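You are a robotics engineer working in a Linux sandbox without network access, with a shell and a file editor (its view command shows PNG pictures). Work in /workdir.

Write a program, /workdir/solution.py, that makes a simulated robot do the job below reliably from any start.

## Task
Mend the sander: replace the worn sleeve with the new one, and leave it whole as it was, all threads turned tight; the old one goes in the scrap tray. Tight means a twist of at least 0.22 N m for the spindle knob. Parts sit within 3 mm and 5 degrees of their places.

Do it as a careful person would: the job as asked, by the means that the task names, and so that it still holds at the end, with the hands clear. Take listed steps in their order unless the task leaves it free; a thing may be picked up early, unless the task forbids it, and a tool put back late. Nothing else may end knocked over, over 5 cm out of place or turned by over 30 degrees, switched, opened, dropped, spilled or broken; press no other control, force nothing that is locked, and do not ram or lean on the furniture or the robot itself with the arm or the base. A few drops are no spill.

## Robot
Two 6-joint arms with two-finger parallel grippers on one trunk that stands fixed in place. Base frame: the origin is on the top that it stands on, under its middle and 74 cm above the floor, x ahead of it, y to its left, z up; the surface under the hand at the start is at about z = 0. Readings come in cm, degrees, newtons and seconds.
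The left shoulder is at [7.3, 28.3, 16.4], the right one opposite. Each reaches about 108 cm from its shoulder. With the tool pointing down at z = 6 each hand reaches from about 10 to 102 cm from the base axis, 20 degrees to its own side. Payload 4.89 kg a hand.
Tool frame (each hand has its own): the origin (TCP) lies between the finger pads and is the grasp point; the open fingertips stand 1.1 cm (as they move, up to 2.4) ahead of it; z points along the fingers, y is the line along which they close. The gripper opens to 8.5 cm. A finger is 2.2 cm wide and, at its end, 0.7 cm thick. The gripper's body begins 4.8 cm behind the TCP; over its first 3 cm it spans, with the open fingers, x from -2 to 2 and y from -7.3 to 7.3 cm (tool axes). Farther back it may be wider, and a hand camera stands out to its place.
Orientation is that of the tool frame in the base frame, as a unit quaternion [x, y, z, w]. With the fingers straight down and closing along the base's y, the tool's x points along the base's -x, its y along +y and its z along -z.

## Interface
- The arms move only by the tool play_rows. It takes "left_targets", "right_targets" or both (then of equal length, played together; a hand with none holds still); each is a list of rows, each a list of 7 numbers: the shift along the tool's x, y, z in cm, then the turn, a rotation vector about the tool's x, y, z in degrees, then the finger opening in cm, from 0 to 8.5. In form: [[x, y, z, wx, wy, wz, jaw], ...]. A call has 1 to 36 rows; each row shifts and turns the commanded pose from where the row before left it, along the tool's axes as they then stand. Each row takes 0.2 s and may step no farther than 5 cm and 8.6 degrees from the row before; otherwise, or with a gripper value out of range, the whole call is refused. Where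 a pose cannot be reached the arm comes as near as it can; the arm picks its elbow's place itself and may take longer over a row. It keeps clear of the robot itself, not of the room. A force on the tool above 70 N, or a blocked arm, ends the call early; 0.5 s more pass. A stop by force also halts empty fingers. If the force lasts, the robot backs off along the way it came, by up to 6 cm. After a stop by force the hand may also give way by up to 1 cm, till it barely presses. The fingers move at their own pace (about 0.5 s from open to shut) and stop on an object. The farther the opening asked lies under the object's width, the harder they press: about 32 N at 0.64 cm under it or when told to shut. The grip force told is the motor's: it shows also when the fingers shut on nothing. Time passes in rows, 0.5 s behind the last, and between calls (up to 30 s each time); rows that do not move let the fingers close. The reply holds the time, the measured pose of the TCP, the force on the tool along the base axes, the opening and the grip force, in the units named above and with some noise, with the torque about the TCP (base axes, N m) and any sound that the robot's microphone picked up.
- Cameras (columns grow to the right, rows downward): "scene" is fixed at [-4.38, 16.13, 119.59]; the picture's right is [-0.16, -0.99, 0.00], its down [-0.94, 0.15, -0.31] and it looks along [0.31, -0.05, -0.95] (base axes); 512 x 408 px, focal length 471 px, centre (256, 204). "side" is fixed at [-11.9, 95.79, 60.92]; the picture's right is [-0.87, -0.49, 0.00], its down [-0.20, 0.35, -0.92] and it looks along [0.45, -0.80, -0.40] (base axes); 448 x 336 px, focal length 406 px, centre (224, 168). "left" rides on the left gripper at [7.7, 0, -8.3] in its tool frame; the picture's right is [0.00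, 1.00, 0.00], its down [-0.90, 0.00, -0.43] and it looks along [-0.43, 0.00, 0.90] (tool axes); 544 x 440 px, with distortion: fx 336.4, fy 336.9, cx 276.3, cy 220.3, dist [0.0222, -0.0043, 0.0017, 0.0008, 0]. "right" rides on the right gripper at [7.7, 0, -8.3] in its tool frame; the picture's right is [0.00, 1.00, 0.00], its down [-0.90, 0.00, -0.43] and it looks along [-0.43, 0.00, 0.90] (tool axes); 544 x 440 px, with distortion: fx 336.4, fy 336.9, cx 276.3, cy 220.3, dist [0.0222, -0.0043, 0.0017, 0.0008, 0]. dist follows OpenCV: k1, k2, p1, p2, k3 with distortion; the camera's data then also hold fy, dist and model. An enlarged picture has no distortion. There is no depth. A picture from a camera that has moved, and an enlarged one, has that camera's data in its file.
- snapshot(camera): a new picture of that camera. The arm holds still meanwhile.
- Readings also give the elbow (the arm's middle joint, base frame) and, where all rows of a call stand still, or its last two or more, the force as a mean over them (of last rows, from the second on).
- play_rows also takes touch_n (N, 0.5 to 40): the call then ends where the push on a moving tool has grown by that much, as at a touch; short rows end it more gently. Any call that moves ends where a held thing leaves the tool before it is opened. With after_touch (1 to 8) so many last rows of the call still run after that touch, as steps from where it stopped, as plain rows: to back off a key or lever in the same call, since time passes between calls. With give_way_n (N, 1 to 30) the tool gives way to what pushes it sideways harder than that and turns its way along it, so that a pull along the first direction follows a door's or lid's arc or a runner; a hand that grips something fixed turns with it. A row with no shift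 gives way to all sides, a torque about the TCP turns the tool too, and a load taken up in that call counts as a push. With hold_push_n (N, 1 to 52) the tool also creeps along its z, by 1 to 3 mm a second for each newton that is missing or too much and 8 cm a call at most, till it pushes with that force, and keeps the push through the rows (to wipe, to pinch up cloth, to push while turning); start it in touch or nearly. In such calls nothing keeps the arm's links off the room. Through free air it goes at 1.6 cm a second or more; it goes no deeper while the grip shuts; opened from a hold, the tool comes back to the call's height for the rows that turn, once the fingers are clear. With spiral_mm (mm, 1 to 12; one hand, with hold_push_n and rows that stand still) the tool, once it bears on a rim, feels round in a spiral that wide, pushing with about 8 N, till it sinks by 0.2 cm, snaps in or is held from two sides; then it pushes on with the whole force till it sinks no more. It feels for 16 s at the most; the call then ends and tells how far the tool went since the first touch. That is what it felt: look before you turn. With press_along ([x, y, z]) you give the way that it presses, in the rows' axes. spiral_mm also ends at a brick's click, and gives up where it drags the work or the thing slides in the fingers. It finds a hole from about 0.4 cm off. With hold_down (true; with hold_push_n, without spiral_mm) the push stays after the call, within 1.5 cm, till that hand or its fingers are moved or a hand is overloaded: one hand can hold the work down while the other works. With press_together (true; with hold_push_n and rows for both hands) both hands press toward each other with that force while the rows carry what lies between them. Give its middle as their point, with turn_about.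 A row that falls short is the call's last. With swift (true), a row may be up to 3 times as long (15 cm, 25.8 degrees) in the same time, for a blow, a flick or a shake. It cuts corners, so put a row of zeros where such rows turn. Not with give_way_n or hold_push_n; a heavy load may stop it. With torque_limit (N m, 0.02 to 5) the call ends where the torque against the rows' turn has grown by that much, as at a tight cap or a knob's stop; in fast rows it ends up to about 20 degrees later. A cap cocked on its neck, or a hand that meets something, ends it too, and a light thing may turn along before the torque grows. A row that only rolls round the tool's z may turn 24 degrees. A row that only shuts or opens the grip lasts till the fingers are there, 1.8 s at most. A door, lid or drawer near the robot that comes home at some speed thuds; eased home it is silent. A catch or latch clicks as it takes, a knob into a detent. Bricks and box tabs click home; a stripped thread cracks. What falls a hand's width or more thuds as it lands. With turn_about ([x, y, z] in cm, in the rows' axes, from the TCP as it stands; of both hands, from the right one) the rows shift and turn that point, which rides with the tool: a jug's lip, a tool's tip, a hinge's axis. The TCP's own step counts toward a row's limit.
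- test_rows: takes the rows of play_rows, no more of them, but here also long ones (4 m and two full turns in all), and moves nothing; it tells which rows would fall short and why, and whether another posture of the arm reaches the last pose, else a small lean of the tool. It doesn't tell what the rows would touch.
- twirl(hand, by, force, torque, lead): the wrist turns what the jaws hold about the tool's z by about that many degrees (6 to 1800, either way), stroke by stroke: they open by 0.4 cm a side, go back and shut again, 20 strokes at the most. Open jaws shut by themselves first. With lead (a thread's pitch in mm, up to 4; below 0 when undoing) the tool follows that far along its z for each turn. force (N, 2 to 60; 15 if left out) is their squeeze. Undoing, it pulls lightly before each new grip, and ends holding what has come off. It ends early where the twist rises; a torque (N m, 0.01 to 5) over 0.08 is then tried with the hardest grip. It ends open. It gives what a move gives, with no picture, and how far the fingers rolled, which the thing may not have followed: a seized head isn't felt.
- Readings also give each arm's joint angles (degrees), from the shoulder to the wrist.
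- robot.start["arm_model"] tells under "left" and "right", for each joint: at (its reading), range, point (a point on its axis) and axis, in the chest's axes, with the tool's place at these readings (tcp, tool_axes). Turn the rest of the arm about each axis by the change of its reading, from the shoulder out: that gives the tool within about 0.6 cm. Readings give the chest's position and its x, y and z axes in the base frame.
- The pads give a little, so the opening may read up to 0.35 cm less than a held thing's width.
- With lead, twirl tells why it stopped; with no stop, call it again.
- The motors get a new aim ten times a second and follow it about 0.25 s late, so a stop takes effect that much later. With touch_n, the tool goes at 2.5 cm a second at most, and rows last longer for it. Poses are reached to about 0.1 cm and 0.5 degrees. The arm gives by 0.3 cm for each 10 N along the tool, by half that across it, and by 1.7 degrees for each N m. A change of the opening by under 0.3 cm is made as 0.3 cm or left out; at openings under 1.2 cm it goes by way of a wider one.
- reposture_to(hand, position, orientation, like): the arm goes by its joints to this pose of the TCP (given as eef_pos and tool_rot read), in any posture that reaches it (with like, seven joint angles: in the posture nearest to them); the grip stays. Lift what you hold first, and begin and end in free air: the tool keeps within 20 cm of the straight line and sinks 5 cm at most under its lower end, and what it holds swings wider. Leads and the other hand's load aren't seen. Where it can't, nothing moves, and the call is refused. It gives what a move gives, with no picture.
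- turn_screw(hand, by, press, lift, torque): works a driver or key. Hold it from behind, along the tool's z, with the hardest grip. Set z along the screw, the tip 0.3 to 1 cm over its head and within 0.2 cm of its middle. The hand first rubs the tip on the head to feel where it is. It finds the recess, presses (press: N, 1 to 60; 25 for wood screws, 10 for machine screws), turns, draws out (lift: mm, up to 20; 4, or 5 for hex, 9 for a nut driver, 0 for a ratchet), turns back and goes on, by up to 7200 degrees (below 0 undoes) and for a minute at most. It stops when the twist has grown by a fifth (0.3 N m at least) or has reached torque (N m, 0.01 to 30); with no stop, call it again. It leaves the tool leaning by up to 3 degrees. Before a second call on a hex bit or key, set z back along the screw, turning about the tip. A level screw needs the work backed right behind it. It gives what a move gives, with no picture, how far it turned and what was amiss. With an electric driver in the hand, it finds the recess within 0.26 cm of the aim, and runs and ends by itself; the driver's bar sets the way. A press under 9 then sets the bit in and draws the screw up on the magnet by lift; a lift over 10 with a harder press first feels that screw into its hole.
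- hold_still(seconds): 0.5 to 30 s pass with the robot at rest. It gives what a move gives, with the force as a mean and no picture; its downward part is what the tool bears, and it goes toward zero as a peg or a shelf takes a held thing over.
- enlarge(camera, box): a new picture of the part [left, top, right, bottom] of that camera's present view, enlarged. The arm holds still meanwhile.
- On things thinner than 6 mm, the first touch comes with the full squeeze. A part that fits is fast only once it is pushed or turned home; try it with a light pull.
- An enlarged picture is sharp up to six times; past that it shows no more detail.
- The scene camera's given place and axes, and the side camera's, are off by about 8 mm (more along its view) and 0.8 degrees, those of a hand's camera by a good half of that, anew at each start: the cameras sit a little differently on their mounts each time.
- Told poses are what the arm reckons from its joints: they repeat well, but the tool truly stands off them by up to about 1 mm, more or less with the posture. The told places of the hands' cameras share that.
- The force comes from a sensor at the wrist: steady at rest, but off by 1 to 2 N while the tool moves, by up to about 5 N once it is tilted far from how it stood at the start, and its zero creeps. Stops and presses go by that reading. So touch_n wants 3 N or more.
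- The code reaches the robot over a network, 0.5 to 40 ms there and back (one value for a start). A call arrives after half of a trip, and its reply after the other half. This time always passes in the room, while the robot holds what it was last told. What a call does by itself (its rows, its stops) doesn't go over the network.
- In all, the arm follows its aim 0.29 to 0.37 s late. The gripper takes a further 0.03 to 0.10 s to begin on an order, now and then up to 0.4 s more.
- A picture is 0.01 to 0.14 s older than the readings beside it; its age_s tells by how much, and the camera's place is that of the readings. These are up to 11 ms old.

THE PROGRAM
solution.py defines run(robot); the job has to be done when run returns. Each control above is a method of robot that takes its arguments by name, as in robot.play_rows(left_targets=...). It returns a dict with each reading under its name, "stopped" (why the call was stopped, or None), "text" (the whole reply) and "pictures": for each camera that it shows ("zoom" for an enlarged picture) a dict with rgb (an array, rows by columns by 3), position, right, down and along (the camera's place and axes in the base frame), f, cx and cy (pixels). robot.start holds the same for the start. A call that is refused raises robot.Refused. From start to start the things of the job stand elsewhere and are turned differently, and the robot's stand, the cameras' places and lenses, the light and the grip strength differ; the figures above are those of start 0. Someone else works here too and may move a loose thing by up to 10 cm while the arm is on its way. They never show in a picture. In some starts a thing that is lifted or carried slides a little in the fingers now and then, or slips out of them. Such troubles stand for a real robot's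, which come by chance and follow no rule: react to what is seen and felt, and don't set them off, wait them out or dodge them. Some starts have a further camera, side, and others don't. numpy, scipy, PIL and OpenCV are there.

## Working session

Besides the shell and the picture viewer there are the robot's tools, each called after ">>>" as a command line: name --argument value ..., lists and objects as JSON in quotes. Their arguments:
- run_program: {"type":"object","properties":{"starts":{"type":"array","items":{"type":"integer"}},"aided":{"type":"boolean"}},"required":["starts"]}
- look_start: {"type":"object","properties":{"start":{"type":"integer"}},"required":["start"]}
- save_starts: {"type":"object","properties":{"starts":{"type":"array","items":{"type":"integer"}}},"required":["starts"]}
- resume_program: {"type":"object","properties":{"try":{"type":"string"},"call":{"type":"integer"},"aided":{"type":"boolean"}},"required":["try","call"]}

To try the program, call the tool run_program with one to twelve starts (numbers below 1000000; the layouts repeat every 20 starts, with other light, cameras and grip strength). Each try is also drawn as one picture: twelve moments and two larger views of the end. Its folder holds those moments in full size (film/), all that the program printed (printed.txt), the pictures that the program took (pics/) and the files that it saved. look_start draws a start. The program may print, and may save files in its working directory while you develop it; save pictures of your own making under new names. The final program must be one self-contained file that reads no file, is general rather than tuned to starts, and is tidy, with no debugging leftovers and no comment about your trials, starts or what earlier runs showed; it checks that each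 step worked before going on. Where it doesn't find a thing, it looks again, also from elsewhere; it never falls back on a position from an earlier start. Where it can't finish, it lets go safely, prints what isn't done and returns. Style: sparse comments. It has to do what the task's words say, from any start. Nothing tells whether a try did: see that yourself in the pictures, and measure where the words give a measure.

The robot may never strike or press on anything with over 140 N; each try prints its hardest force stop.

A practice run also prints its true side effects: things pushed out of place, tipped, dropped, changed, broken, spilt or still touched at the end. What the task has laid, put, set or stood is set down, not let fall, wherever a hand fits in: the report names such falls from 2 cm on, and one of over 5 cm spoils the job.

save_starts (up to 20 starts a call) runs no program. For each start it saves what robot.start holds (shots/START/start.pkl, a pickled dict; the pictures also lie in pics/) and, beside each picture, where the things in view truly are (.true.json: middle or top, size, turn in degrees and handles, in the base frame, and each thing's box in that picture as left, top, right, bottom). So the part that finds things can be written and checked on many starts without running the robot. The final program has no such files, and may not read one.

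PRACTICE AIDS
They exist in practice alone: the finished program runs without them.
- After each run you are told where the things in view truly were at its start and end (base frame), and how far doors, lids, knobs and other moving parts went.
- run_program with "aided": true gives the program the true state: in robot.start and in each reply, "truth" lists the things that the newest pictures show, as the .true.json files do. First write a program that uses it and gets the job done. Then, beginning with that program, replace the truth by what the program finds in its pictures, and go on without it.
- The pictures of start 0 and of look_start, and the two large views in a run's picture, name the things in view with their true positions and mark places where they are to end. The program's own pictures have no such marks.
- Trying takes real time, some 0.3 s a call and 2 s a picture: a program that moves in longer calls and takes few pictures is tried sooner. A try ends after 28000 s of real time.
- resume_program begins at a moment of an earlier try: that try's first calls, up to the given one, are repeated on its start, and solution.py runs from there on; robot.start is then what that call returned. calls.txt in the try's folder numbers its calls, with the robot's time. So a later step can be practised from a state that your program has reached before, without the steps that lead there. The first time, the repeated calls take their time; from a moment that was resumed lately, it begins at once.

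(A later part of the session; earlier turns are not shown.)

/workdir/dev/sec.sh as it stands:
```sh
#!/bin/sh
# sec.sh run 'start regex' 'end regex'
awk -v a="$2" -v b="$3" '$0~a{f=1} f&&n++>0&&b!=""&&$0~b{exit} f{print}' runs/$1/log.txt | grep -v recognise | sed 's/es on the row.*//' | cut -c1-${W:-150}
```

>>> run_program --starts '[40,41,42,43,44,45,46,47]' --aided true

```text
start 40: the program ran to its end; ended at 651 s after 676 calls; force stops 1, the hardest at 81 N; side effects: none; picture: runs/044_start40/film.png
truly, at the start (base frame, cm): new sleeve middle [27.1, -17.9, 3.8], turned -77.0 degrees; collar washer middle [23.2, 6.0, 19.7], turned -90.0 degrees; spindle guard middle [25.9, 6.0, 19.0], turned -90.0 degrees; spindle knob middle [23.2, 6.0, 21.6], turned -90.0 degrees; worn sleeve middle [23.2, 6.0, 15.2], turned -90.0 degrees; scrap top [25.2, 31.0, 0.4], turned -87.0 degrees; leaflet middle [55.3, 41.1, 13.3], turned -85.0 degrees
truly, at the end (base frame, cm): new sleeve middle [23.2, 6.0, 15.2], turned -46.0 degrees; collar washer middle [23.3, 6.0, 19.7], turned 180.0 degrees; spindle guard middle [25.9, 6.0, 19.0], turned -90.0 degrees; spindle knob middle [23.2, 6.0, 21.6], turned 105.0 degrees; worn sleeve middle [25.2, 31.1, 4.2], turned -45.0 degrees; scrap top [25.2, 31.0, 0.4], turned -87.0 degrees; leaflet middle [55.3, 41.1, 13.3], turned -85.0 degrees
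340s PUT washer R gap 2.6 pitch -24 [27.2 -8.6  0.7]
389s washer: it slipped out of the fingers; trying again
459s PUT knob R gap 1.3 pitch -24 [24.7 -7.2  1.1]
481s knob: the right arm was stopped: stopped in row 4 (right hand): the force on the tool passed its limit at 81 N (the readings are from after the stop); the commanded pose is now the measured one; trying again
645s The sander is mended.

start 41: the program ran to its end; ended at 655 s after 656 calls; force stops 0; side effects: none; picture: runs/044_start41/film.png
truly, at the start (base frame, cm): new sleeve middle [38.7, -21.4, 3.8], turned -102.0 degrees; collar washer middle [28.2, -4.0, 19.7], turned -90.0 degrees; spindle guard middle [30.9, -4.0, 19.0], turned -90.0 degrees; spindle knob middle [28.2, -4.0, 21.6], turned -90.0 degrees; worn sleeve middle [28.2, -4.0, 15.2], turned -90.0 degrees; scrap top [30.2, 21.0, 0.4], turned -87.0 degrees; leaflet middle [52.4, 33.8, 13.3], turned -97.0 degrees
truly, at the end (base frame, cm): new sleeve middle [28.2, -4.0, 15.2], turned -70.0 degrees; collar washer middle [28.2, -3.9, 19.7], turned 64.0 degrees; spindle guard middle [31.0, -4.0, 19.0], turned -90.0 degrees; spindle knob middle [28.2, -4.0, 21.6], turned 122.0 degrees; worn sleeve middle [30.2, 21.1, 4.2], turned -59.0 degrees; leaflet middle [52.4, 33.8, 13.3], turned -97.0 degrees
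327s test setup: it slipped out of the fingers
462s PUT knob R gap 2.4 pitch 54 [ 33.4 -18.4   1.3]
650s The sander is mended.

start 42: the program ran to its end; ended at 1059 s after 919 calls; force stops 0; side effects: none; picture: runs/044_start42/film.png
truly, at the start (base frame, cm): new sleeve middle [19.3, -21.0, 3.8], turned 95.0 degrees; collar washer middle [23.2, 6.0, 19.7], turned -90.0 degrees; spindle guard middle [25.9, 6.0, 19.0], turned -90.0 degrees; spindle knob middle [23.2, 6.0, 21.6], turned -90.0 degrees; worn sleeve middle [23.2, 6.0, 15.2], turned -90.0 degrees; scrap top [25.2, 31.0, 0.4], turned -87.0 degrees; leaflet middle [53.8, 45.9, 13.3], turned -88.0 degrees
truly, at the end (base frame, cm): new sleeve middle [23.3, 6.0, 15.2], turned 124.0 degrees; collar washer middle [23.2, 6.0, 19.7], turned 29.0 degrees; spindle guard middle [49.2, 4.5, 7.8], turned -110.0 degrees; spindle knob middle [34.4, -5.2, 1.2], turned 38.0 degrees; worn sleeve middle [25.3, 30.8, 4.2], turned -29.0 degrees; leaflet middle [53.8, 45.9, 13.3], turned -88.0 degrees
414s PUT washer R gap 1.8 pitch 54 [17.1 -7.7  0.7]
1052s Not done: fit the knob and what follows (the knob is nowhere to be seen).

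start 43: the program ran to its end; ended at 652 s after 703 calls; force stops 0; side effects: none; picture: runs/044_start43/film.png
truly, at the start (base frame, cm): new sleeve middle [40.6, -38.5, 3.8], turned -49.0 degrees; collar washer middle [33.2, -4.0, 19.7], turned -90.0 degrees; spindle guard middle [35.9, -4.0, 19.0], turned -90.0 degrees; spindle knob middle [33.2, -4.0, 21.6], turned -90.0 degrees; worn sleeve middle [33.2, -4.0, 15.2], turned -90.0 degrees; scrap top [35.2, 21.0, 0.4], turned -87.0 degrees; leaflet middle [58.9, 36.4, 13.3], turned -84.0 degrees
truly, at the end (base frame, cm): new sleeve middle [33.2, -4.1, 15.2], turned -2.0 degrees; collar washer middle [33.2, -4.0, 19.7], turned -61.0 degrees; spindle guard middle [36.0, -3.9, 19.0], turned -90.0 degrees; spindle knob middle [33.2, -4.0, 21.6], turned 39.0 degrees; worn sleeve middle [35.3, 21.0, 4.2], turned -60.0 degrees; scrap top [35.2, 21.0, 0.4], turned -87.0 degrees
349s PUT washer R gap 2.3 pitch 54 [ 26.9 -18.2   0.7]
392s washer: it has moved; trying again
462s PUT knob R gap 1.5 pitch -24 [ 30.5 -17.4   1.2]
646s The sander is mended.

start 44: the program ran to its end; ended at 754 s after 658 calls; force stops 0; side effects: none; picture: runs/044_start44/film.png
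truly, at the start (base frame, cm): new sleeve middle [42.9, -13.6, 3.8], turned 4.0 degrees; collar washer middle [33.2, 11.0, 19.7], turned -90.0 degrees; spindle guard middle [35.9, 11.0, 19.0], turned -90.0 degrees; spindle knob middle [33.2, 11.0, 21.6], turned -90.0 degrees; worn sleeve middle [33.2, 11.0, 15.2], turned -90.0 degrees; scrap top [35.2, 36.0, 0.4], turned -87.0 degrees; leaflet middle [64.4, 37.4, 13.3], turned -95.0 degrees; scrap tray middle [35.2, 36.0, 1.5], turned -87.0 degrees
truly, at the end (base frame, cm): new sleeve middle [33.1, 11.0, 15.2], turned 35.0 degrees; collar washer middle [33.2, 11.1, 19.7], turned -120.0 degrees; spindle guard middle [35.9, 10.9, 19.0], turned -90.0 degrees; spindle knob middle [33.2, 11.0, 21.6], turned -35.0 degrees; worn sleeve middle [35.2, 36.0, 4.2], turned -43.0 degrees; scrap top [35.2, 36.0, 0.4], turned -87.0 degrees
364s PUT washer R gap 2.3 pitch 54 [41.9 -3.3  0.6]
460s PUT knob B gap 1.4 pitch -24 [45.5 -1.   1.2]
472s knob: something is in the fingers' way; trying again
495s knob: something is in the fingers' way; trying again
523s knob: something is in the fingers' way; trying again
544s knob: something is in the fingers' way; trying again
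749s The sander is mended.

start 45: the program ran to its end; ended at 691 s after 678 calls; force stops 0; side effects: none; picture: runs/044_start45/film.png
truly, at the start (base frame, cm): new sleeve middle [38.8, -45.2, 3.8], turned -10.0 degrees; collar washer middle [28.2, -9.0, 19.7], turned -90.0 degrees; spindle guard middle [30.9, -9.0, 19.0], turned -90.0 degrees; spindle knob middle [28.2, -9.0, 21.6], turned -90.0 degrees; worn sleeve middle [28.2, -9.0, 15.2], turned -90.0 degrees; scrap top [30.2, 16.0, 0.4], turned -87.0 degrees; wood stain tin middle [63.7, -58.0, 5.9], turned -54.0 degrees
truly, at the end (base frame, cm): new sleeve middle [28.3, -9.0, 15.2], turned 48.0 degrees; collar washer middle [28.2, -9.0, 19.7], turned -124.0 degrees; spindle guard middle [30.9, -9.0, 19.0], turned -90.0 degrees; spindle knob middle [28.2, -9.0, 21.6], turned 39.0 degrees; worn sleeve middle [30.2, 16.0, 4.2], turned -63.0 degrees; scrap top [30.2, 16.0, 0.4], turned -87.0 degrees
367s PUT washer R gap 1.8 pitch 54 [ 32.5 -22.7   0.7]
481s PUT knob F gap 2.4 pitch 54 [ 16.1 -13.9   1.2]
685s The sander is mended.

start 46: the program ran to its end; ended at 322 s after 297 calls; force stops 0; side effects: none; picture: runs/044_start46/film.png
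truly, at the start (base frame, cm): new sleeve middle [43.3, -22.8, 3.8], turned -113.0 degrees; collar washer middle [33.2, -4.0, 19.7], turned -90.0 degrees; spindle guard middle [35.9, -4.0, 19.0], turned -90.0 degrees; spindle knob middle [33.2, -4.0, 21.6], turned -90.0 degrees; worn sleeve middle [33.2, -4.0, 15.2], turned -90.0 degrees; scrap top [35.2, 21.0, 0.4], turned -87.0 degrees
truly, at the end (base frame, cm): rubber drum middle [33.2, -3.9, 15.2], turned -89.0 degrees; new sleeve middle [33.2, -3.9, 15.2], turned -86.0 degrees; collar washer middle [19.1, -16.0, 0.7], turned 175.0 degrees; spindle guard middle [58.1, -12.9, 7.8], turned -120.0 degrees; spindle knob middle [30.0, -24.0, 1.2], turned -17.0 degrees; worn sleeve middle [35.2, 21.0, 4.2], turned 15.0 degrees; scrap top [35.2, 21.0, 0.4], turned -87.0 degrees; scrap tray middle [35.2, 21.0, 1.5], turned -87.0 degrees; leaflet middle [57.9, 30.2, 13.3], turned -78.0 degrees
Traceback (most recent call last):
  File "solution.py", line 1625, in run
    try: _run(_R(robot))
         ~~~~^^^^^^^^^^^
  File "solution.py", line 1544, in run
    step()
    ~~~~^^
  File "solution.py", line 1533, in <lambda>
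    yield f'fit the {part.name}', lambda: self.handle(part, self.refit, arms)
                                          ~~~~~~~~~~~^^^^^^^^^^^^^^^^^^^^^^^^
  File "solution.py", line 1639, in _handle2
    part.tried.append(tool); job.take(arm, part, tool); arm.go(arm.pose.moved(2 * UP), step=1); job.inspect(arm)
                             ~~~~~~~~^^^^^^^^^^^^^^^^^
  File "solution.py", line 1602, in g
    o = f(s, *a, **k)
  File "solution.py", line 1221, in take
    self.reach(arm, tool @ Pose(-5 * UP))
                    ~~~~~^~~~~~~~~~~~~~~
TypeError: unsupported operand type(s) for @: 'NoneType' and 'Pose'

start 47: the program ran to its end; ended at 706 s after 718 calls; force stops 0; side effects: none; picture: runs/044_start47/film.png
truly, at the start (base frame, cm): new sleeve middle [28.6, -15.9, 3.8], turned 172.0 degrees; collar washer middle [33.2, 1.0, 19.7], turned -90.0 degrees; spindle guard middle [35.9, 1.0, 19.0], turned -90.0 degrees; spindle knob middle [33.2, 1.0, 21.6], turned -90.0 degrees; worn sleeve middle [33.2, 1.0, 15.2], turned -90.0 degrees; scrap top [35.2, 26.0, 0.4], turned -87.0 degrees; leaflet middle [62.1, 36.8, 13.3], turned -75.0 degrees; scrap tray middle [35.2, 26.0, 1.5], turned -87.0 degrees
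truly, at the end (base frame, cm): new sleeve middle [33.2, 1.0, 15.2], turned -174.0 degrees; collar washer middle [33.2, 1.0, 19.7], turned 170.0 degrees; spindle guard middle [36.0, 1.0, 19.0], turned -90.0 degrees; spindle knob middle [33.2, 1.0, 21.6], turned -104.0 degrees; worn sleeve middle [35.1, 26.0, 4.2], turned -46.0 degrees
353s PUT washer F gap 2.1 pitch -24 [21.1 -4.8  0.7]
366s washer: it did not come between the fingers; trying again
500s PUT knob B gap 2.5 pitch -24 [47.2  8.8  1.2]
701s The sander is mended.
```

```bash
cd /workdir; W=210 dev/sec.sh 044_start40 'PUT knob' 'slide_on' | head -60
```

```text
 459.0 PRINT PUT knob R gap 1.3 pitch -24 [24.7 -7.2  1.1]
 459.0   roomiest right knob 24 map 24 None
 459.0   roomiest right knob 432 map 25 None
 459.0   roomiest right knob 24 map 26 None
 459.0    #514 cannot of 6 right hand would fall short: row 5, 6 (row 5: the arm would meet the robot's body; short by 1.3 cm and 0.0 degrees; no clear posture reaches the last pose from here; it does with the 
 459.0    #515 cannot of 6 right hand would fall short: row 5, 6 (row 5: the arm would meet the robot's body; short by 1.4 cm and 0.0 degrees; no clear posture reaches the last pose from here; it does with the 
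 459.0    #516 cannot of 6 right hand would fall short: row 5, 6 (row 5: the arm would meet the robot's body; short by 1.3 cm and 0.0 degrees; no clear posture reaches the last pose from here; it does with the 
 459.0    #517 cannot of 7 right hand would fall short: row 6, 7 (row 6: the arm would meet the robot's body; short by 1.4 cm and 0.0 degrees; no clear posture reaches the last pose from here; it does with the 
 459.0   roomiest right knob 432 map 27 yaw -75 pitch 60 twist -115 crowd 27.1
 459.0 > take right knob [25.04 -8.5   2.49] y-75.0 t120.0 pitch 60
 470.4    #520 r n34  p[26.1, -12.71, 17.58] F[-0.7, -3.5, 0.3] M-0.200 op5.49 g0.1  
 471.8    #521 r n4  p[26.21, -12.67, 5.04] F[-0.8, -3.8, 0.5] M-0.220 op5.49 g0.1  
 471.8   fit confirm spindle knob v522 sup 0.69 [24.68 -7.1  -0.06] y27.2 t4.0 d [-0.01  0.03  0.  ] ERR [-0.01  0.12 -0.1 ] tilt 1
 472.7    #523 r n1  p[25.96, -12.24, 4.7] F[-1.1, -3.3, 0.4] M-0.230 op5.49 g0.0  
 475.1    #524 r n9 {'touch_n': 6} p[25.07, -8.62, 2.46] F[-0.8, -3.6, -0.2] M-0.220 op5.49 g0.1  
 475.9    #525 r n1  p[25.02, -8.42, 2.47] F[-1.1, -3.9, 0.3] M-0.250 op5.49 g0.1  
 475.9   fit confirm spindle knob v526 sup 0.59 [24.7  -7.11 -0.05] y28.8 t3.9 d [ 0.02 -0.02  0.  ] ERR [ 0.01  0.11 -0.09] tilt 1
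 477.6    #527 r n1  p[25.01, -8.44, 2.52] F[-1.2, -3.4, 0.1] M-0.260 op3.32 g38.6  
 477.6   fit inspect spindle knob v528 sup 0.65 [24.73 -7.32  0.08] y28.4 t0.1 d [ 0.03 -0.21  0.14] ERR [ 0.03 -0.02  0.05] tilt 1
 478.7    #529 r n2  p[25.0, -8.43, 4.56] F[-0.5, -3.4, -0.5] M-0.190 op3.32 g38.5  
 478.7    #530 cannot of 1 right hand would fall short: row 1 (row 1: the arm would meet the robot's body; short by 2.1 cm and 0.0 degrees; no clear posture reaches the last pose from here; it does with the too
 478.7   fit inspect spindle knob v531 sup 0.59 [24.69 -7.35  2.08] y28.3 t0.6 d [-0.03 -0.03 -0.05] ERR [-0.01 -0.03  0.04] tilt 1
 478.7   fit inspect spindle knob v531 sup 0.59 [24.69 -7.34  2.07] y28.2 t0.6 d [-0.03 -0.03  0.14] ERR [-0.01 -0.03  0.03] tilt 1
 478.7   fit inspect spindle knob v531 sup 0.62 [24.68 -7.33  2.09] y28.4 t0.3 d [-0.04 -0.02 -0.24] ERR [-0.01 -0.03  0.05] tilt 1
 478.7   fit inspect spindle knob v531 sup 0.60 [24.69 -7.34  2.06] y28.2 t0.6 d [-0.03 -0.03  0.34] ERR [-0.   -0.03  0.03] tilt 1
 478.7   fit inspect spindle knob v531 sup 0.62 [24.68 -7.27  2.06] y28.5 t1.1 d [-0.04  0.04 -0.47] ERR [-0.01  0.01  0.02] tilt 1
 478.7   fit inspect spindle knob v531 sup 0.59 [24.69 -7.33  2.06] y28.2 t0.5 d [-0.03 -0.02  0.53] ERR [-0.   -0.02  0.02] tilt 1
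 478.7   fit inspect spindle knob v531 sup 0.62 [24.69 -7.36  2.06] y28.3 t1.0 d [-0.03 -0.05  0.74] ERR [-0.01 -0.04  0.03] tilt 1
 478.7   fit inspect spindle knob v531 sup 0.20 [24.7  -7.2   1.25] y27.6 t0.8 d [-0.02  0.11  0.13] ERR [ 0.01  0.11 -0.78] tilt 1
 478.7   fit inspect spindle knob v531 sup 0.15 [24.69 -7.16  0.9 ] y28.2 t0.3 d [-0.03  0.16 -0.02] ERR [-0.01  0.15 -1.13] tilt 1
 478.7   fit inspect spindle knob v531 sup 0.26 [24.68 -7.33  2.78] y27.5 t0.6 d [-0.04 -0.02  0.05] ERR [-0.   -0.03  0.74] tilt 1
 478.7 > free_place right
 478.7 < free_place [ 20. -14.   0.] y45.0 t0.0
 478.7 > set_down right [ 20. -14.   0.] y45.0 t0.0 pitch 180
 480.9    #534 r n4  p[24.84, -8.84, 10.3] F[0.0, -5.7, -2.3] M-0.270 op3.29 g38.7  stop); the commanded pose is now the measured one ['stops so far: 1, the hardest at 81 N']
 480.9 PRINT knob: the right arm was stopped: stopped in row 4 (right hand): the force on the tool passed its limit at 81 N (the readings are from after the stop); the commanded pose is now the measured one; tr
 480.9 > put_back right
 480.9 > free_place right
 480.9 < free_place [ 20. -14.   0.] y45.0 t0.0
 480.9 > set_down right [ 20. -14.   0.] y45.0 t0.0 pitch 180
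 482.1    #537 r n2  p[24.81, -8.79, 15.91] F[-0.5, -4.1, -0.4] M-0.220 op3.29 g38.4  ['stops so far: 1, the hardest at 81 N']
 484.0    #538 r n6  p[20.62, -14.92, 11.48] F[-0.7, -2.9, -0.2] M-0.260 op3.29 g37.8  ['stops so far: 1, the hardest at 81 N']
 485.2    #539 r n3  p[20.63, -14.99, 5.42] F[-0.9, -3.4, -0.3] M-0.320 op3.29 g37.6  ['stops so far: 1, the hardest at 81 N']
 485.2   fit inspect spindle knob v540 sup 0.74 [ 20.11 -14.1    2.85] y45.7 t2.8 d [ 0.08 -0.1  -0.1 ] ERR [-0.06  0.05 -0.09] tilt 1
 486.3    #541 r n2  p[20.45, -14.8, 3.87] F[-0.2, -2.8, -0.2] M-0.190 op3.29 g37.8  ['stops so far: 1, the hardest at 81 N']
 488.1    #542 r n8 {'touch_n': 3.5} p[20.53, -14.81, 2.64] F[0.2, -2.9, 0.7] M-0.210 op3.29 g37.6 
 489.0    #543 r n4 {'touch_n': 3.5} p[20.52, -14.81, 2.64] F[0.2, -3.0, 0.7] M-0.210 op3.29 g37.7 
 489.0   fit inspect spindle knob v544 sup 0.71 [ 20.11 -14.16   0.13] y44.8 t2.6 d [ 0.02 -0.12  0.11] ERR [-0.01 -0.01 -0.01] tilt 3
 490.1    #545 r n1  p[20.52, -14.81, 2.64] F[0.0, -3.0, 0.1] M-0.190 op5.49 g0.1  ['stops so far: 1, the hardest at 81 N']
 491.5    #546 r n4  p[22.64, -18.45, 5.33] F[-0.4, -2.3, 0.1] M-0.220 op5.49 g0.0  ['stops so far: 1, the hardest at 81 N']
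 491.5 > search knob [ 20.09 -14.11   1.3 ]
 491.5 > examine knob [ 20.09 -14.11   1.18]
 493.0    #548 r n4  p[22.6, -18.44, 17.49] F[-0.8, -3.1, -0.5] M-0.290 op5.49 g0.1  ['stops so far: 1, the hardest at 81 N']
 495.2    #549 r n8  p[20.42, -14.24, 17.53] F[0.3, -0.4, -0.5] M0.010 op5.49 g0.1  ['stops so far: 1, the hardest at 81 N']
 499.1    #553 r n12  p[20.22, -13.85, 17.52] F[-0.2, -0.4, -0.8] M0.000 op5.49 g0.1  ['stops so far: 1, the hardest at 81 N']
 499.1   fit examine spindle knob v551 sup 0.78 [ 20.2  -14.07   0.01] y45.5 t1.6 d [0.24 0.25 0.01] ERR [ 0.07  0.02 -0.03] tilt 0
 499.1   fit examine spindle knob v551 sup 0.77 [ 20.2  -14.06   0.01] y-14.0 t1.6 d [ 0.23 -0.15  0.01] ERR [ 0.07  0.02 -0.03] tilt 0
 499.1   fit examine spindle knob v551 sup 0.55 [ 20.17 -14.06  -0.02] y35.5 t1.2 d [-0.19 -0.14 -0.02] ERR [ 0.06  0.02 -0.05] tilt 0
 499.1   fit examine spindle knob v551 sup 0.25 [ 18.51 -13.61   1.74] y-14.6 t88.2 d [0.07 0.   0.11] ERR [-0.47  0.2   0.58] tilt 0
 499.1   fit examine spindle knob v551 sup 0.26 [ 18.48 -13.57   1.78] y-14.2 t88.1 d [0.04 0.04 0.02] ERR [-0.5   0.21  0.62] tilt 0
```

```bash
cd /workdir; grep -n "> take\|PRINT\|> search\|< examine\|> examine" runs/044_start42/log.txt | tail -40 | cut -c1-170
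```

```text
913: 762.8 < examine False
914: 762.8 > examine knob [33.83 15.96 12.67]
925: 776.1 < examine False
930: 788.9 > examine knob [35.57  5.32  1.47]
940: 799.2 < examine False
941: 799.2 > examine knob [34.77 -5.49  1.47]
950: 805.7 < examine False
953: 811.9 > examine knob [46.7   3.34  1.47]
959: 822.4 < examine False
960: 822.4 > examine knob [ 43.89 -27.85   1.77]
961: 822.4 < examine False
964: 833.4 > examine knob [51.35 -1.92  1.47]
981: 845.9 < examine False
982: 845.9 > examine knob [ 43.34 -24.33   1.47]
1006: 854.3 < examine False
1010: 860.3 > examine knob [54.54 25.96  1.47]
1026: 874.1 < examine False
1027: 874.1 > examine knob [21.74 35.56  1.47]
1043: 884.4 < examine False
1046: 889.5 > examine knob [60.1  31.83  1.47]
1066: 903.3 < examine False
1067: 903.3 > examine knob [50.5  44.64  1.47]
1087: 911.8 < examine False
1091: 925.5 > examine knob [37.66 -4.45  1.47]
1107: 939.5 < examine False
1108: 939.5 > examine knob [53.68  5.94  1.47]
1126: 947.6 < examine False
1129: 956.7 > examine knob [35.29 15.58  1.47]
1138: 968.6 < examine False
1139: 968.6 > examine knob [40.49 -2.42  1.47]
1156: 977.6 < examine False
1159: 985.0 > examine knob [44.35 63.84  1.47]
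1175: 999.9 < examine False
1176: 999.9 > examine knob [22.34 27.03  1.47]
1201:1012.6 < examine False
1205:1027.1 > examine knob [28.09 37.74  1.47]
1224:1042.5 < examine False
1225:1042.5 > examine knob [26.5  26.93  1.77]
1245:1051.8 < examine False
1246:1051.8 PRINT Not done: fit the knob and what follows (the knob is nowhere to be seen).
```

```bash
cd /workdir; awk '$1>500 && $1<620' runs/044_start42/log.txt | grep -v "fit inspect\|cannot" | cut -c1-190 | head -90
```

```text
 500.3    #513 r n1  p[33.47, -16.39, 3.32] F[0.0, -1.0, 0.2] M-0.010 op5.44 g0.2  
 501.1    #514 r n1  p[33.38, -16.39, 3.21] F[0.0, -0.7, 0.0] M0.000 op5.44 g0.0  
 501.1   fit confirm spindle knob v515 sup 0.63 [ 33.03 -15.98   0.04] y-89.2 t0.1 d [ 0.03  0.01 -0.01] ERR [0.03 0.02 0.  ] tilt 0
 502.9    #516 r n1  p[33.38, -16.39, 3.22] F[0.1, -0.8, 0.3] M0.020 op3.37 g33.9  
 504.3    #518 r n3  p[33.32, -16.41, 5.19] F[0.0, -0.7, 0.0] M0.000 op3.37 g33.7  
 504.3   roomiest right knob 24 map 21 None
 504.3   roomiest right knob 24 map 22 None
 504.3   roomiest right knob 24 map 23 None
 504.3   roomiest right knob 24 map 24 yaw 91 pitch -24 twist 43 crowd 21.5
 504.3   roomiest right knob 24 map 25 None
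 504.3   roomiest right knob 24 map 26 yaw 166 pitch -24 twist 130 crowd 51.0
 507.3    #536 r n3  p[33.33, -16.43, 12.19] F[-0.1, -0.4, -0.2] M-0.010 op3.37 g34.2  
 509.9    #537 r n10  p[40.24, -3.59, 17.33] F[0.4, -0.7, -0.7] M-0.010 op3.37 g34.1  
 511.6    #538 r n5  p[40.28, -3.57, 5.14] F[-0.1, -0.1, -0.2] M0.020 op3.37 g34.2  
 513.0    #539 r n4  p[36.32, -3.63, 5.23] F[0.6, -0.5, -0.6] M0.010 op3.37 g34.1  
 514.3    #540 r n9 {'touch_n': 3.5} p[36.38, -3.61, 4.9] F[0.8, -0.1, 0.0] M0.010 op3.37 g34.2 es on the row's line, as far along as the tool got 
 515.3    #541 r n8 {'touch_n': 3.5} p[36.37, -3.62, 4.9] F[0.8, -0.4, 0.5] M0.010 op3.37 g33.3 es on the row's line, as far along as the tool got 
 516.7    #543 r n1  p[36.26, -3.61, 4.91] F[0.3, -0.4, 0.2] M0.000 op5.44 g0.1  
 518.2    #544 r n4  p[38.24, -4.11, 9.47] F[0.5, -0.6, -0.4] M0.000 op5.44 g0.1  
 518.2 > search knob [35.91 -3.45  2.91]
 518.2 > examine knob [35.91 -3.45  1.18]
 519.6    #546 r n3  p[38.29, -4.13, 17.54] F[0.4, -0.6, -0.7] M-0.020 op5.44 g0.2  
 522.0    #547 r n9  p[35.82, -3.13, 17.49] F[-0.2, -0.5, 0.2] M0.010 op5.44 g0.1  
 526.5    #551 r n12  p[35.63, -3.53, 17.44] F[-0.3, -0.3, -0.3] M0.020 op5.44 g0.0  
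 526.5   fit examine spindle knob v549 sup 0.13 [36.71 -3.75 -0.02] y1.7 t0.3 d [-0.11 -0.09 -0.02] ERR [ 2.3   1.44 -0.05] tilt 1
 526.5   fit examine spindle knob v549 sup 0.24 [38.72 -4.7   1.84] y179.4 t91.6 d [-0.06  0.16  0.07] ERR [3.16 0.5  0.6 ] tilt 1
 526.5   fit examine spindle knob v549 sup 0.24 [38.7  -4.77  1.74] y-179.7 t90.8 d [-0.08  0.1  -0.02] ERR [3.14 0.41 0.53] tilt 1
 526.5   fit examine spindle knob v549 sup 0.24 [38.67 -4.64  1.65] y179.6 t91.8 d [-0.11  0.22  0.02] ERR [3.1  0.57 0.41] tilt 1
 526.5   fit examine spindle knob v549 sup 0.26 [35.09 -2.58  2.32] y-39.4 t178.8 d [-0.13 -0.12 -0.01] ERR [ 0.68  2.64 -0.05] tilt 1
 526.5   fit examine spindle knob v549 sup 0.29 [35.7   0.72  1.  ] y180.0 t61.4 d [-0.14 -0.02  0.08] ERR [0.28 5.91 0.36] tilt 1
 526.5   fit examine spindle knob v549 sup 0.28 [35.81 -2.65  0.96] y-170.9 t64.4 d [-0.03 -0.19  0.04] ERR [0.36 2.53 0.26] tilt 1
 526.5   fit examine spindle knob v549 sup 0.29 [35.83 -2.51  0.99] y-178.5 t65.0 d [-0.01 -0.05  0.07] ERR [0.38 2.65 0.28] tilt 1
 526.5   fit examine spindle knob v549 sup 0.26 [33.79  0.1   1.71] y9.8 t90.1 d [-0.05  0.09 -0.05] ERR [0.54 5.5  0.51] tilt 1
 526.5   fit examine spindle knob v549 sup 0.25 [33.85 -5.91  1.58] y13.6 t89.6 d [ 0.02  0.09 -0.05] ERR [ 0.59 -0.43  0.39] tilt 1
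 526.5   fit examine spindle knob v549 sup 0.24 [33.91 -5.8   1.6 ] y4.2 t91.5 d [ 0.11 -0.11 -0.03] ERR [ 0.67 -0.52  0.37] tilt 1
 526.5   fit examine spindle knob v549 sup 0.25 [35.31 -4.29  0.98] y-88.6 t60.0 d [-0.16  0.11  0.06] ERR [ 0.57 -0.04  0.37] tilt 1
 526.5   fit examine spindle knob v549 sup 0.22 [35.35 -4.28  0.99] y-108.2 t63.2 d [-0.13  0.13  0.07] ERR [ 0.48 -0.    0.32] tilt 1
 526.5   fit examine spindle knob v549 sup 0.18 [38.5  -4.2   1.01] y-173.2 t61.6 d [-0.29 -0.11  0.09] ERR [3.08 1.05 0.36] tilt 1
 526.5 < examine False
 530.7    #555 r n6  p[35.52, -3.6, 38.09] F[-0.1, 0.0, -0.4] M0.010 op5.44 g0.1  
 533.7    #556 r n12  p[37.36, -8.25, 37.95] F[-0.4, 0.2, -0.4] M0.030 op5.44 g0.1  
 533.7 > examine knob [34.67 -5.53  1.77]
 538.9    #559 r n2  p[34.58, -5.19, 37.93] F[-0.2, 0.0, -0.3] M0.010 op5.44 g0.1  
 540.6    #560 r n5  p[34.64, -5.23, 18.03] F[0.0, -0.3, 0.2] M0.040 op5.44 g0.0  
 545.3    #564 r n12  p[34.38, -5.64, 18.21] F[0.0, 0.0, -0.3] M0.020 op5.44 g0.0  
 545.3   fit examine spindle knob v562 sup 0.26 [33.75 -4.43  1.65] y0.0 t89.8 d [ 0.07  0.04 -0.12] ERR [0.51 0.77 0.46] tilt 1
 545.3   fit examine spindle knob v562 sup 0.29 [33.74 -4.44  1.68] y1.1 t89.6 d [ 0.07  0.03 -0.08] ERR [0.51 0.78 0.49] tilt 1
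 545.3   fit examine spindle knob v562 sup 0.19 [36.03 -5.3   1.52] y26.6 t87.9 d [ 0.2   0.15 -0.11] ERR [2.67 0.42 0.36] tilt 1
 545.3   fit examine spindle knob v562 sup 0.18 [36.98 -4.49  2.21] y3.2 t177.9 d [ 0.14 -0.02 -0.12] ERR [ 2.62  0.73 -0.15] tilt 1
 545.3   fit examine spindle knob v562 sup 0.19 [38.58 -5.02  1.07] y-179.6 t61.8 d [-0.09  0.25  0.15] ERR [3.15 0.17 0.42] tilt 1
 545.3   fit examine spindle knob v562 sup 0.17 [36.76 -5.68  1.  ] y27.3 t59.9 d [0.12 0.26 0.09] ERR [ 3.33 -0.19  0.39] tilt 1
 545.3   fit examine spindle knob v562 sup 0.23 [36.56 -5.11  0.8 ] y52.7 t59.8 d [ 0.21  0.28 -0.12] ERR [3.04 0.59 0.19] tilt 1
 545.3   fit examine spindle knob v562 sup 0.31 [33.89 -5.69  1.79] y5.1 t88.4 d [-0.08 -0.27  0.02] ERR [ 0.65 -0.4   0.62] tilt 1
 545.3   fit examine spindle knob v562 sup 0.15 [36.76 -5.17  1.6 ] y13.0 t89.7 d [-0.04 -0.25 -0.03] ERR [3.5  0.29 0.41] tilt 1
 545.3   fit examine spindle knob v562 sup 0.32 [36.17 -5.01  1.8 ] y-173.9 t89.6 d [-0.13  0.01  0.03] ERR [0.61 0.07 0.61] tilt 1
 545.3   fit examine spindle knob v562 sup 0.18 [35.   -5.57  2.23] y-21.5 t178.9 d [ 0.27 -0.15 -0.1 ] ERR [ 0.6  -0.35 -0.14] tilt 1
 545.3   fit examine spindle knob v562 sup 0.21 [35.41 -2.66  2.3 ] y-41.4 t176.8 d [-0.12 -0.04 -0.03] ERR [ 0.99  2.61 -0.07] tilt 1
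 545.3   fit examine spindle knob v562 sup 0.15 [37.45 -3.06  2.28] y-21.2 t179.4 d [-0.08 -0.04 -0.05] ERR [ 3.06  2.15 -0.08] tilt 1
 545.3   fit examine spindle knob v562 sup 0.18 [33.58 -5.47  0.9 ] y24.2 t62.7 d [-0.16 -0.18 -0.02] ERR [ 0.18 -0.01  0.24] tilt 1
 545.3   fit examine spindle knob v562 sup 0.18 [35.48 -4.44  0.91] y-94.9 t62.8 d [-0.17  0.09 -0.01] ERR [ 0.61 -0.17  0.24] tilt 1
 545.3   fit examine spindle knob v562 sup 0.22 [35.45 -1.22  0.79] y-94.0 t61.3 d [-0.2   0.11 -0.12] ERR [0.61 3.06 0.15] tilt 1
 545.3 < examine False
 545.3 > examine knob [37.45 -4.33  1.47]
 550.9    #568 r n12  p[37.34, -4.07, 18.19] F[-0.8, -0.1, -0.7] M0.020 op5.44 g0.0  
 551.7    #569 r n1  p[37.33, -3.97, 17.77] F[0.0, -0.3, 0.2] M0.040 op5.44 g0.0  
 556.4    #573 r n12  p[37.24, -4.48, 17.79] F[-0.4, 0.0, -0.1] M0.010 op5.44 g0.1  
 556.4   fit examine spindle knob v571 sup 0.32 [36.19 -5.45  1.5 ] y27.9 t89.5 d [ 0.11 -0.05 -0.13] ERR [2.82 0.3  0.31] tilt 1
 556.4   fit examine spindle knob v571 sup 0.30 [36.24 -5.56  1.63] y26.8 t91.2 d [ 0.16 -0.16 -0.14] ERR [2.88 0.17 0.41] tilt 1
 556.4   fit examine spindle knob v571 sup 0.22 [38.85 -4.62  1.77] y176.9 t91.4 d [-0.21  0.2   0.  ] ERR [3.28 0.63 0.54] tilt 1
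 556.4   fit examine spindle knob v571 sup 0.24 [34.98 -5.36  2.38] y-20.1 t178.9 d [ 0.29 -0.15  0.05] ERR [ 0.59 -0.14  0.02] tilt 1
 556.4   fit examine spindle knob v571 sup 0.24 [35.37 -2.59  2.29] y-44.4 t176.2 d [-0.12 -0.18 -0.04] ERR [ 0.89  2.61 -0.07] tilt 1
 556.4   fit examine spindle knob v571 sup 0.15 [37.2  -4.11  2.32] y-18.6 t177.9 d [ 0.11 -0.09 -0.01] ERR [ 2.76  1.09 -0.04] tilt 1
 556.4   fit examine spindle knob v571 sup 0.22 [38.45 -4.29  0.9 ] y178.4 t61.4 d [-0.07  0.13 -0.02] ERR [3.03 0.95 0.26] tilt 1
 556.4   fit examine spindle knob v571 sup 0.21 [35.54 -2.51  1.02] y-179.8 t58.8 d [-0.18 -0.1   0.1 ] ERR [0.14 2.66 0.42] tilt 1
 556.4   fit examine spindle knob v571 sup 0.19 [38.45 -4.3   1.01] y-145.1 t59.9 d [-0.03 -0.15  0.09] ERR [3.07 0.69 0.39] tilt 1
 556.4   fit examine spindle knob v571 sup 0.70 [34.38 -5.14  0.04] y10.3 t0.8 d [-0.26  0.01  0.04] ERR [-0.01  0.04  0.01] tilt 1
 556.4   fit examine spindle knob v571 sup 0.49 [34.42 -5.15  0.04] y42.9 t1.0 d [-0.22  0.    0.04] ERR [0.01 0.04 0.01] tilt 1
 556.4   fit examine spindle knob v571 sup 0.20 [35.41 -2.14 -0.05] y41.7 t2.0 d [-0.03  0.21 -0.05] ERR [ 0.98  3.09 -0.09] tilt 1
 556.4   fit examine spindle knob v571 sup 0.29 [33.91 -6.01  1.55] y15.3 t88.4 d [-0.01 -0.16 -0.08] ERR [ 0.63 -0.5   0.39] tilt 1
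 556.4   fit examine spindle knob v571 sup 0.29 [33.91 -5.97  1.64] y16.3 t89.8 d [-0.01 -0.12 -0.12] ERR [ 0.63 -0.45  0.45] tilt 1
 556.4   fit examine spindle knob v571 sup 0.28 [34.11 -6.04  1.94] y27.3 t87.3 d [ 0.07 -0.31  0.17] ERR [ 0.76 -0.34  0.79] tilt 1
 556.4   fit examine spindle knob v571 sup 0.20 [34.98 -4.93  2.36] y-22.5 t178.3 d [0.33 0.22 0.03] ERR [ 0.56  0.24 -0.  ] tilt 1
 556.4   fit examine spindle knob v571 sup 0.26 [35.4  -2.59  2.27] y-44.4 t176.7 d [-0.05  0.16 -0.06] ERR [ 0.93  2.6  -0.09] tilt 1
 556.4   fit examine spindle knob v571 sup 0.28 [35.2  -4.19  0.97] y-83.9 t63.1 d [-0.1  -0.04  0.05] ERR [ 0.56 -0.    0.29] tilt 1
 556.4   fit examine spindle knob v571 sup 0.27 [35.22 -4.19  0.99] y-103.5 t64.4 d [-0.09 -0.03  0.07] ERR [ 0.58 -0.01  0.29] tilt 1
 556.4   fit examine spindle knob v571 sup 0.23 [33.59 -5.68  0.91] y29.1 t62.2 d [-0.06 -0.27 -0.01] ERR [ 0.17 -0.15  0.25] tilt 1
 556.4 < examine False
 561.1    #577 r n6  p[37.21, -4.49, 38.04] F[0.1, 0.2, -0.3] M0.020 op5.44 g0.1  
 562.2    #578 r n2  p[40.73, -2.04, 37.93] F[-0.5, 0.0, -0.6] M0.020 op5.44 g0.0  
 562.2 > examine knob [ 44.34 -27.68   1.77]
```

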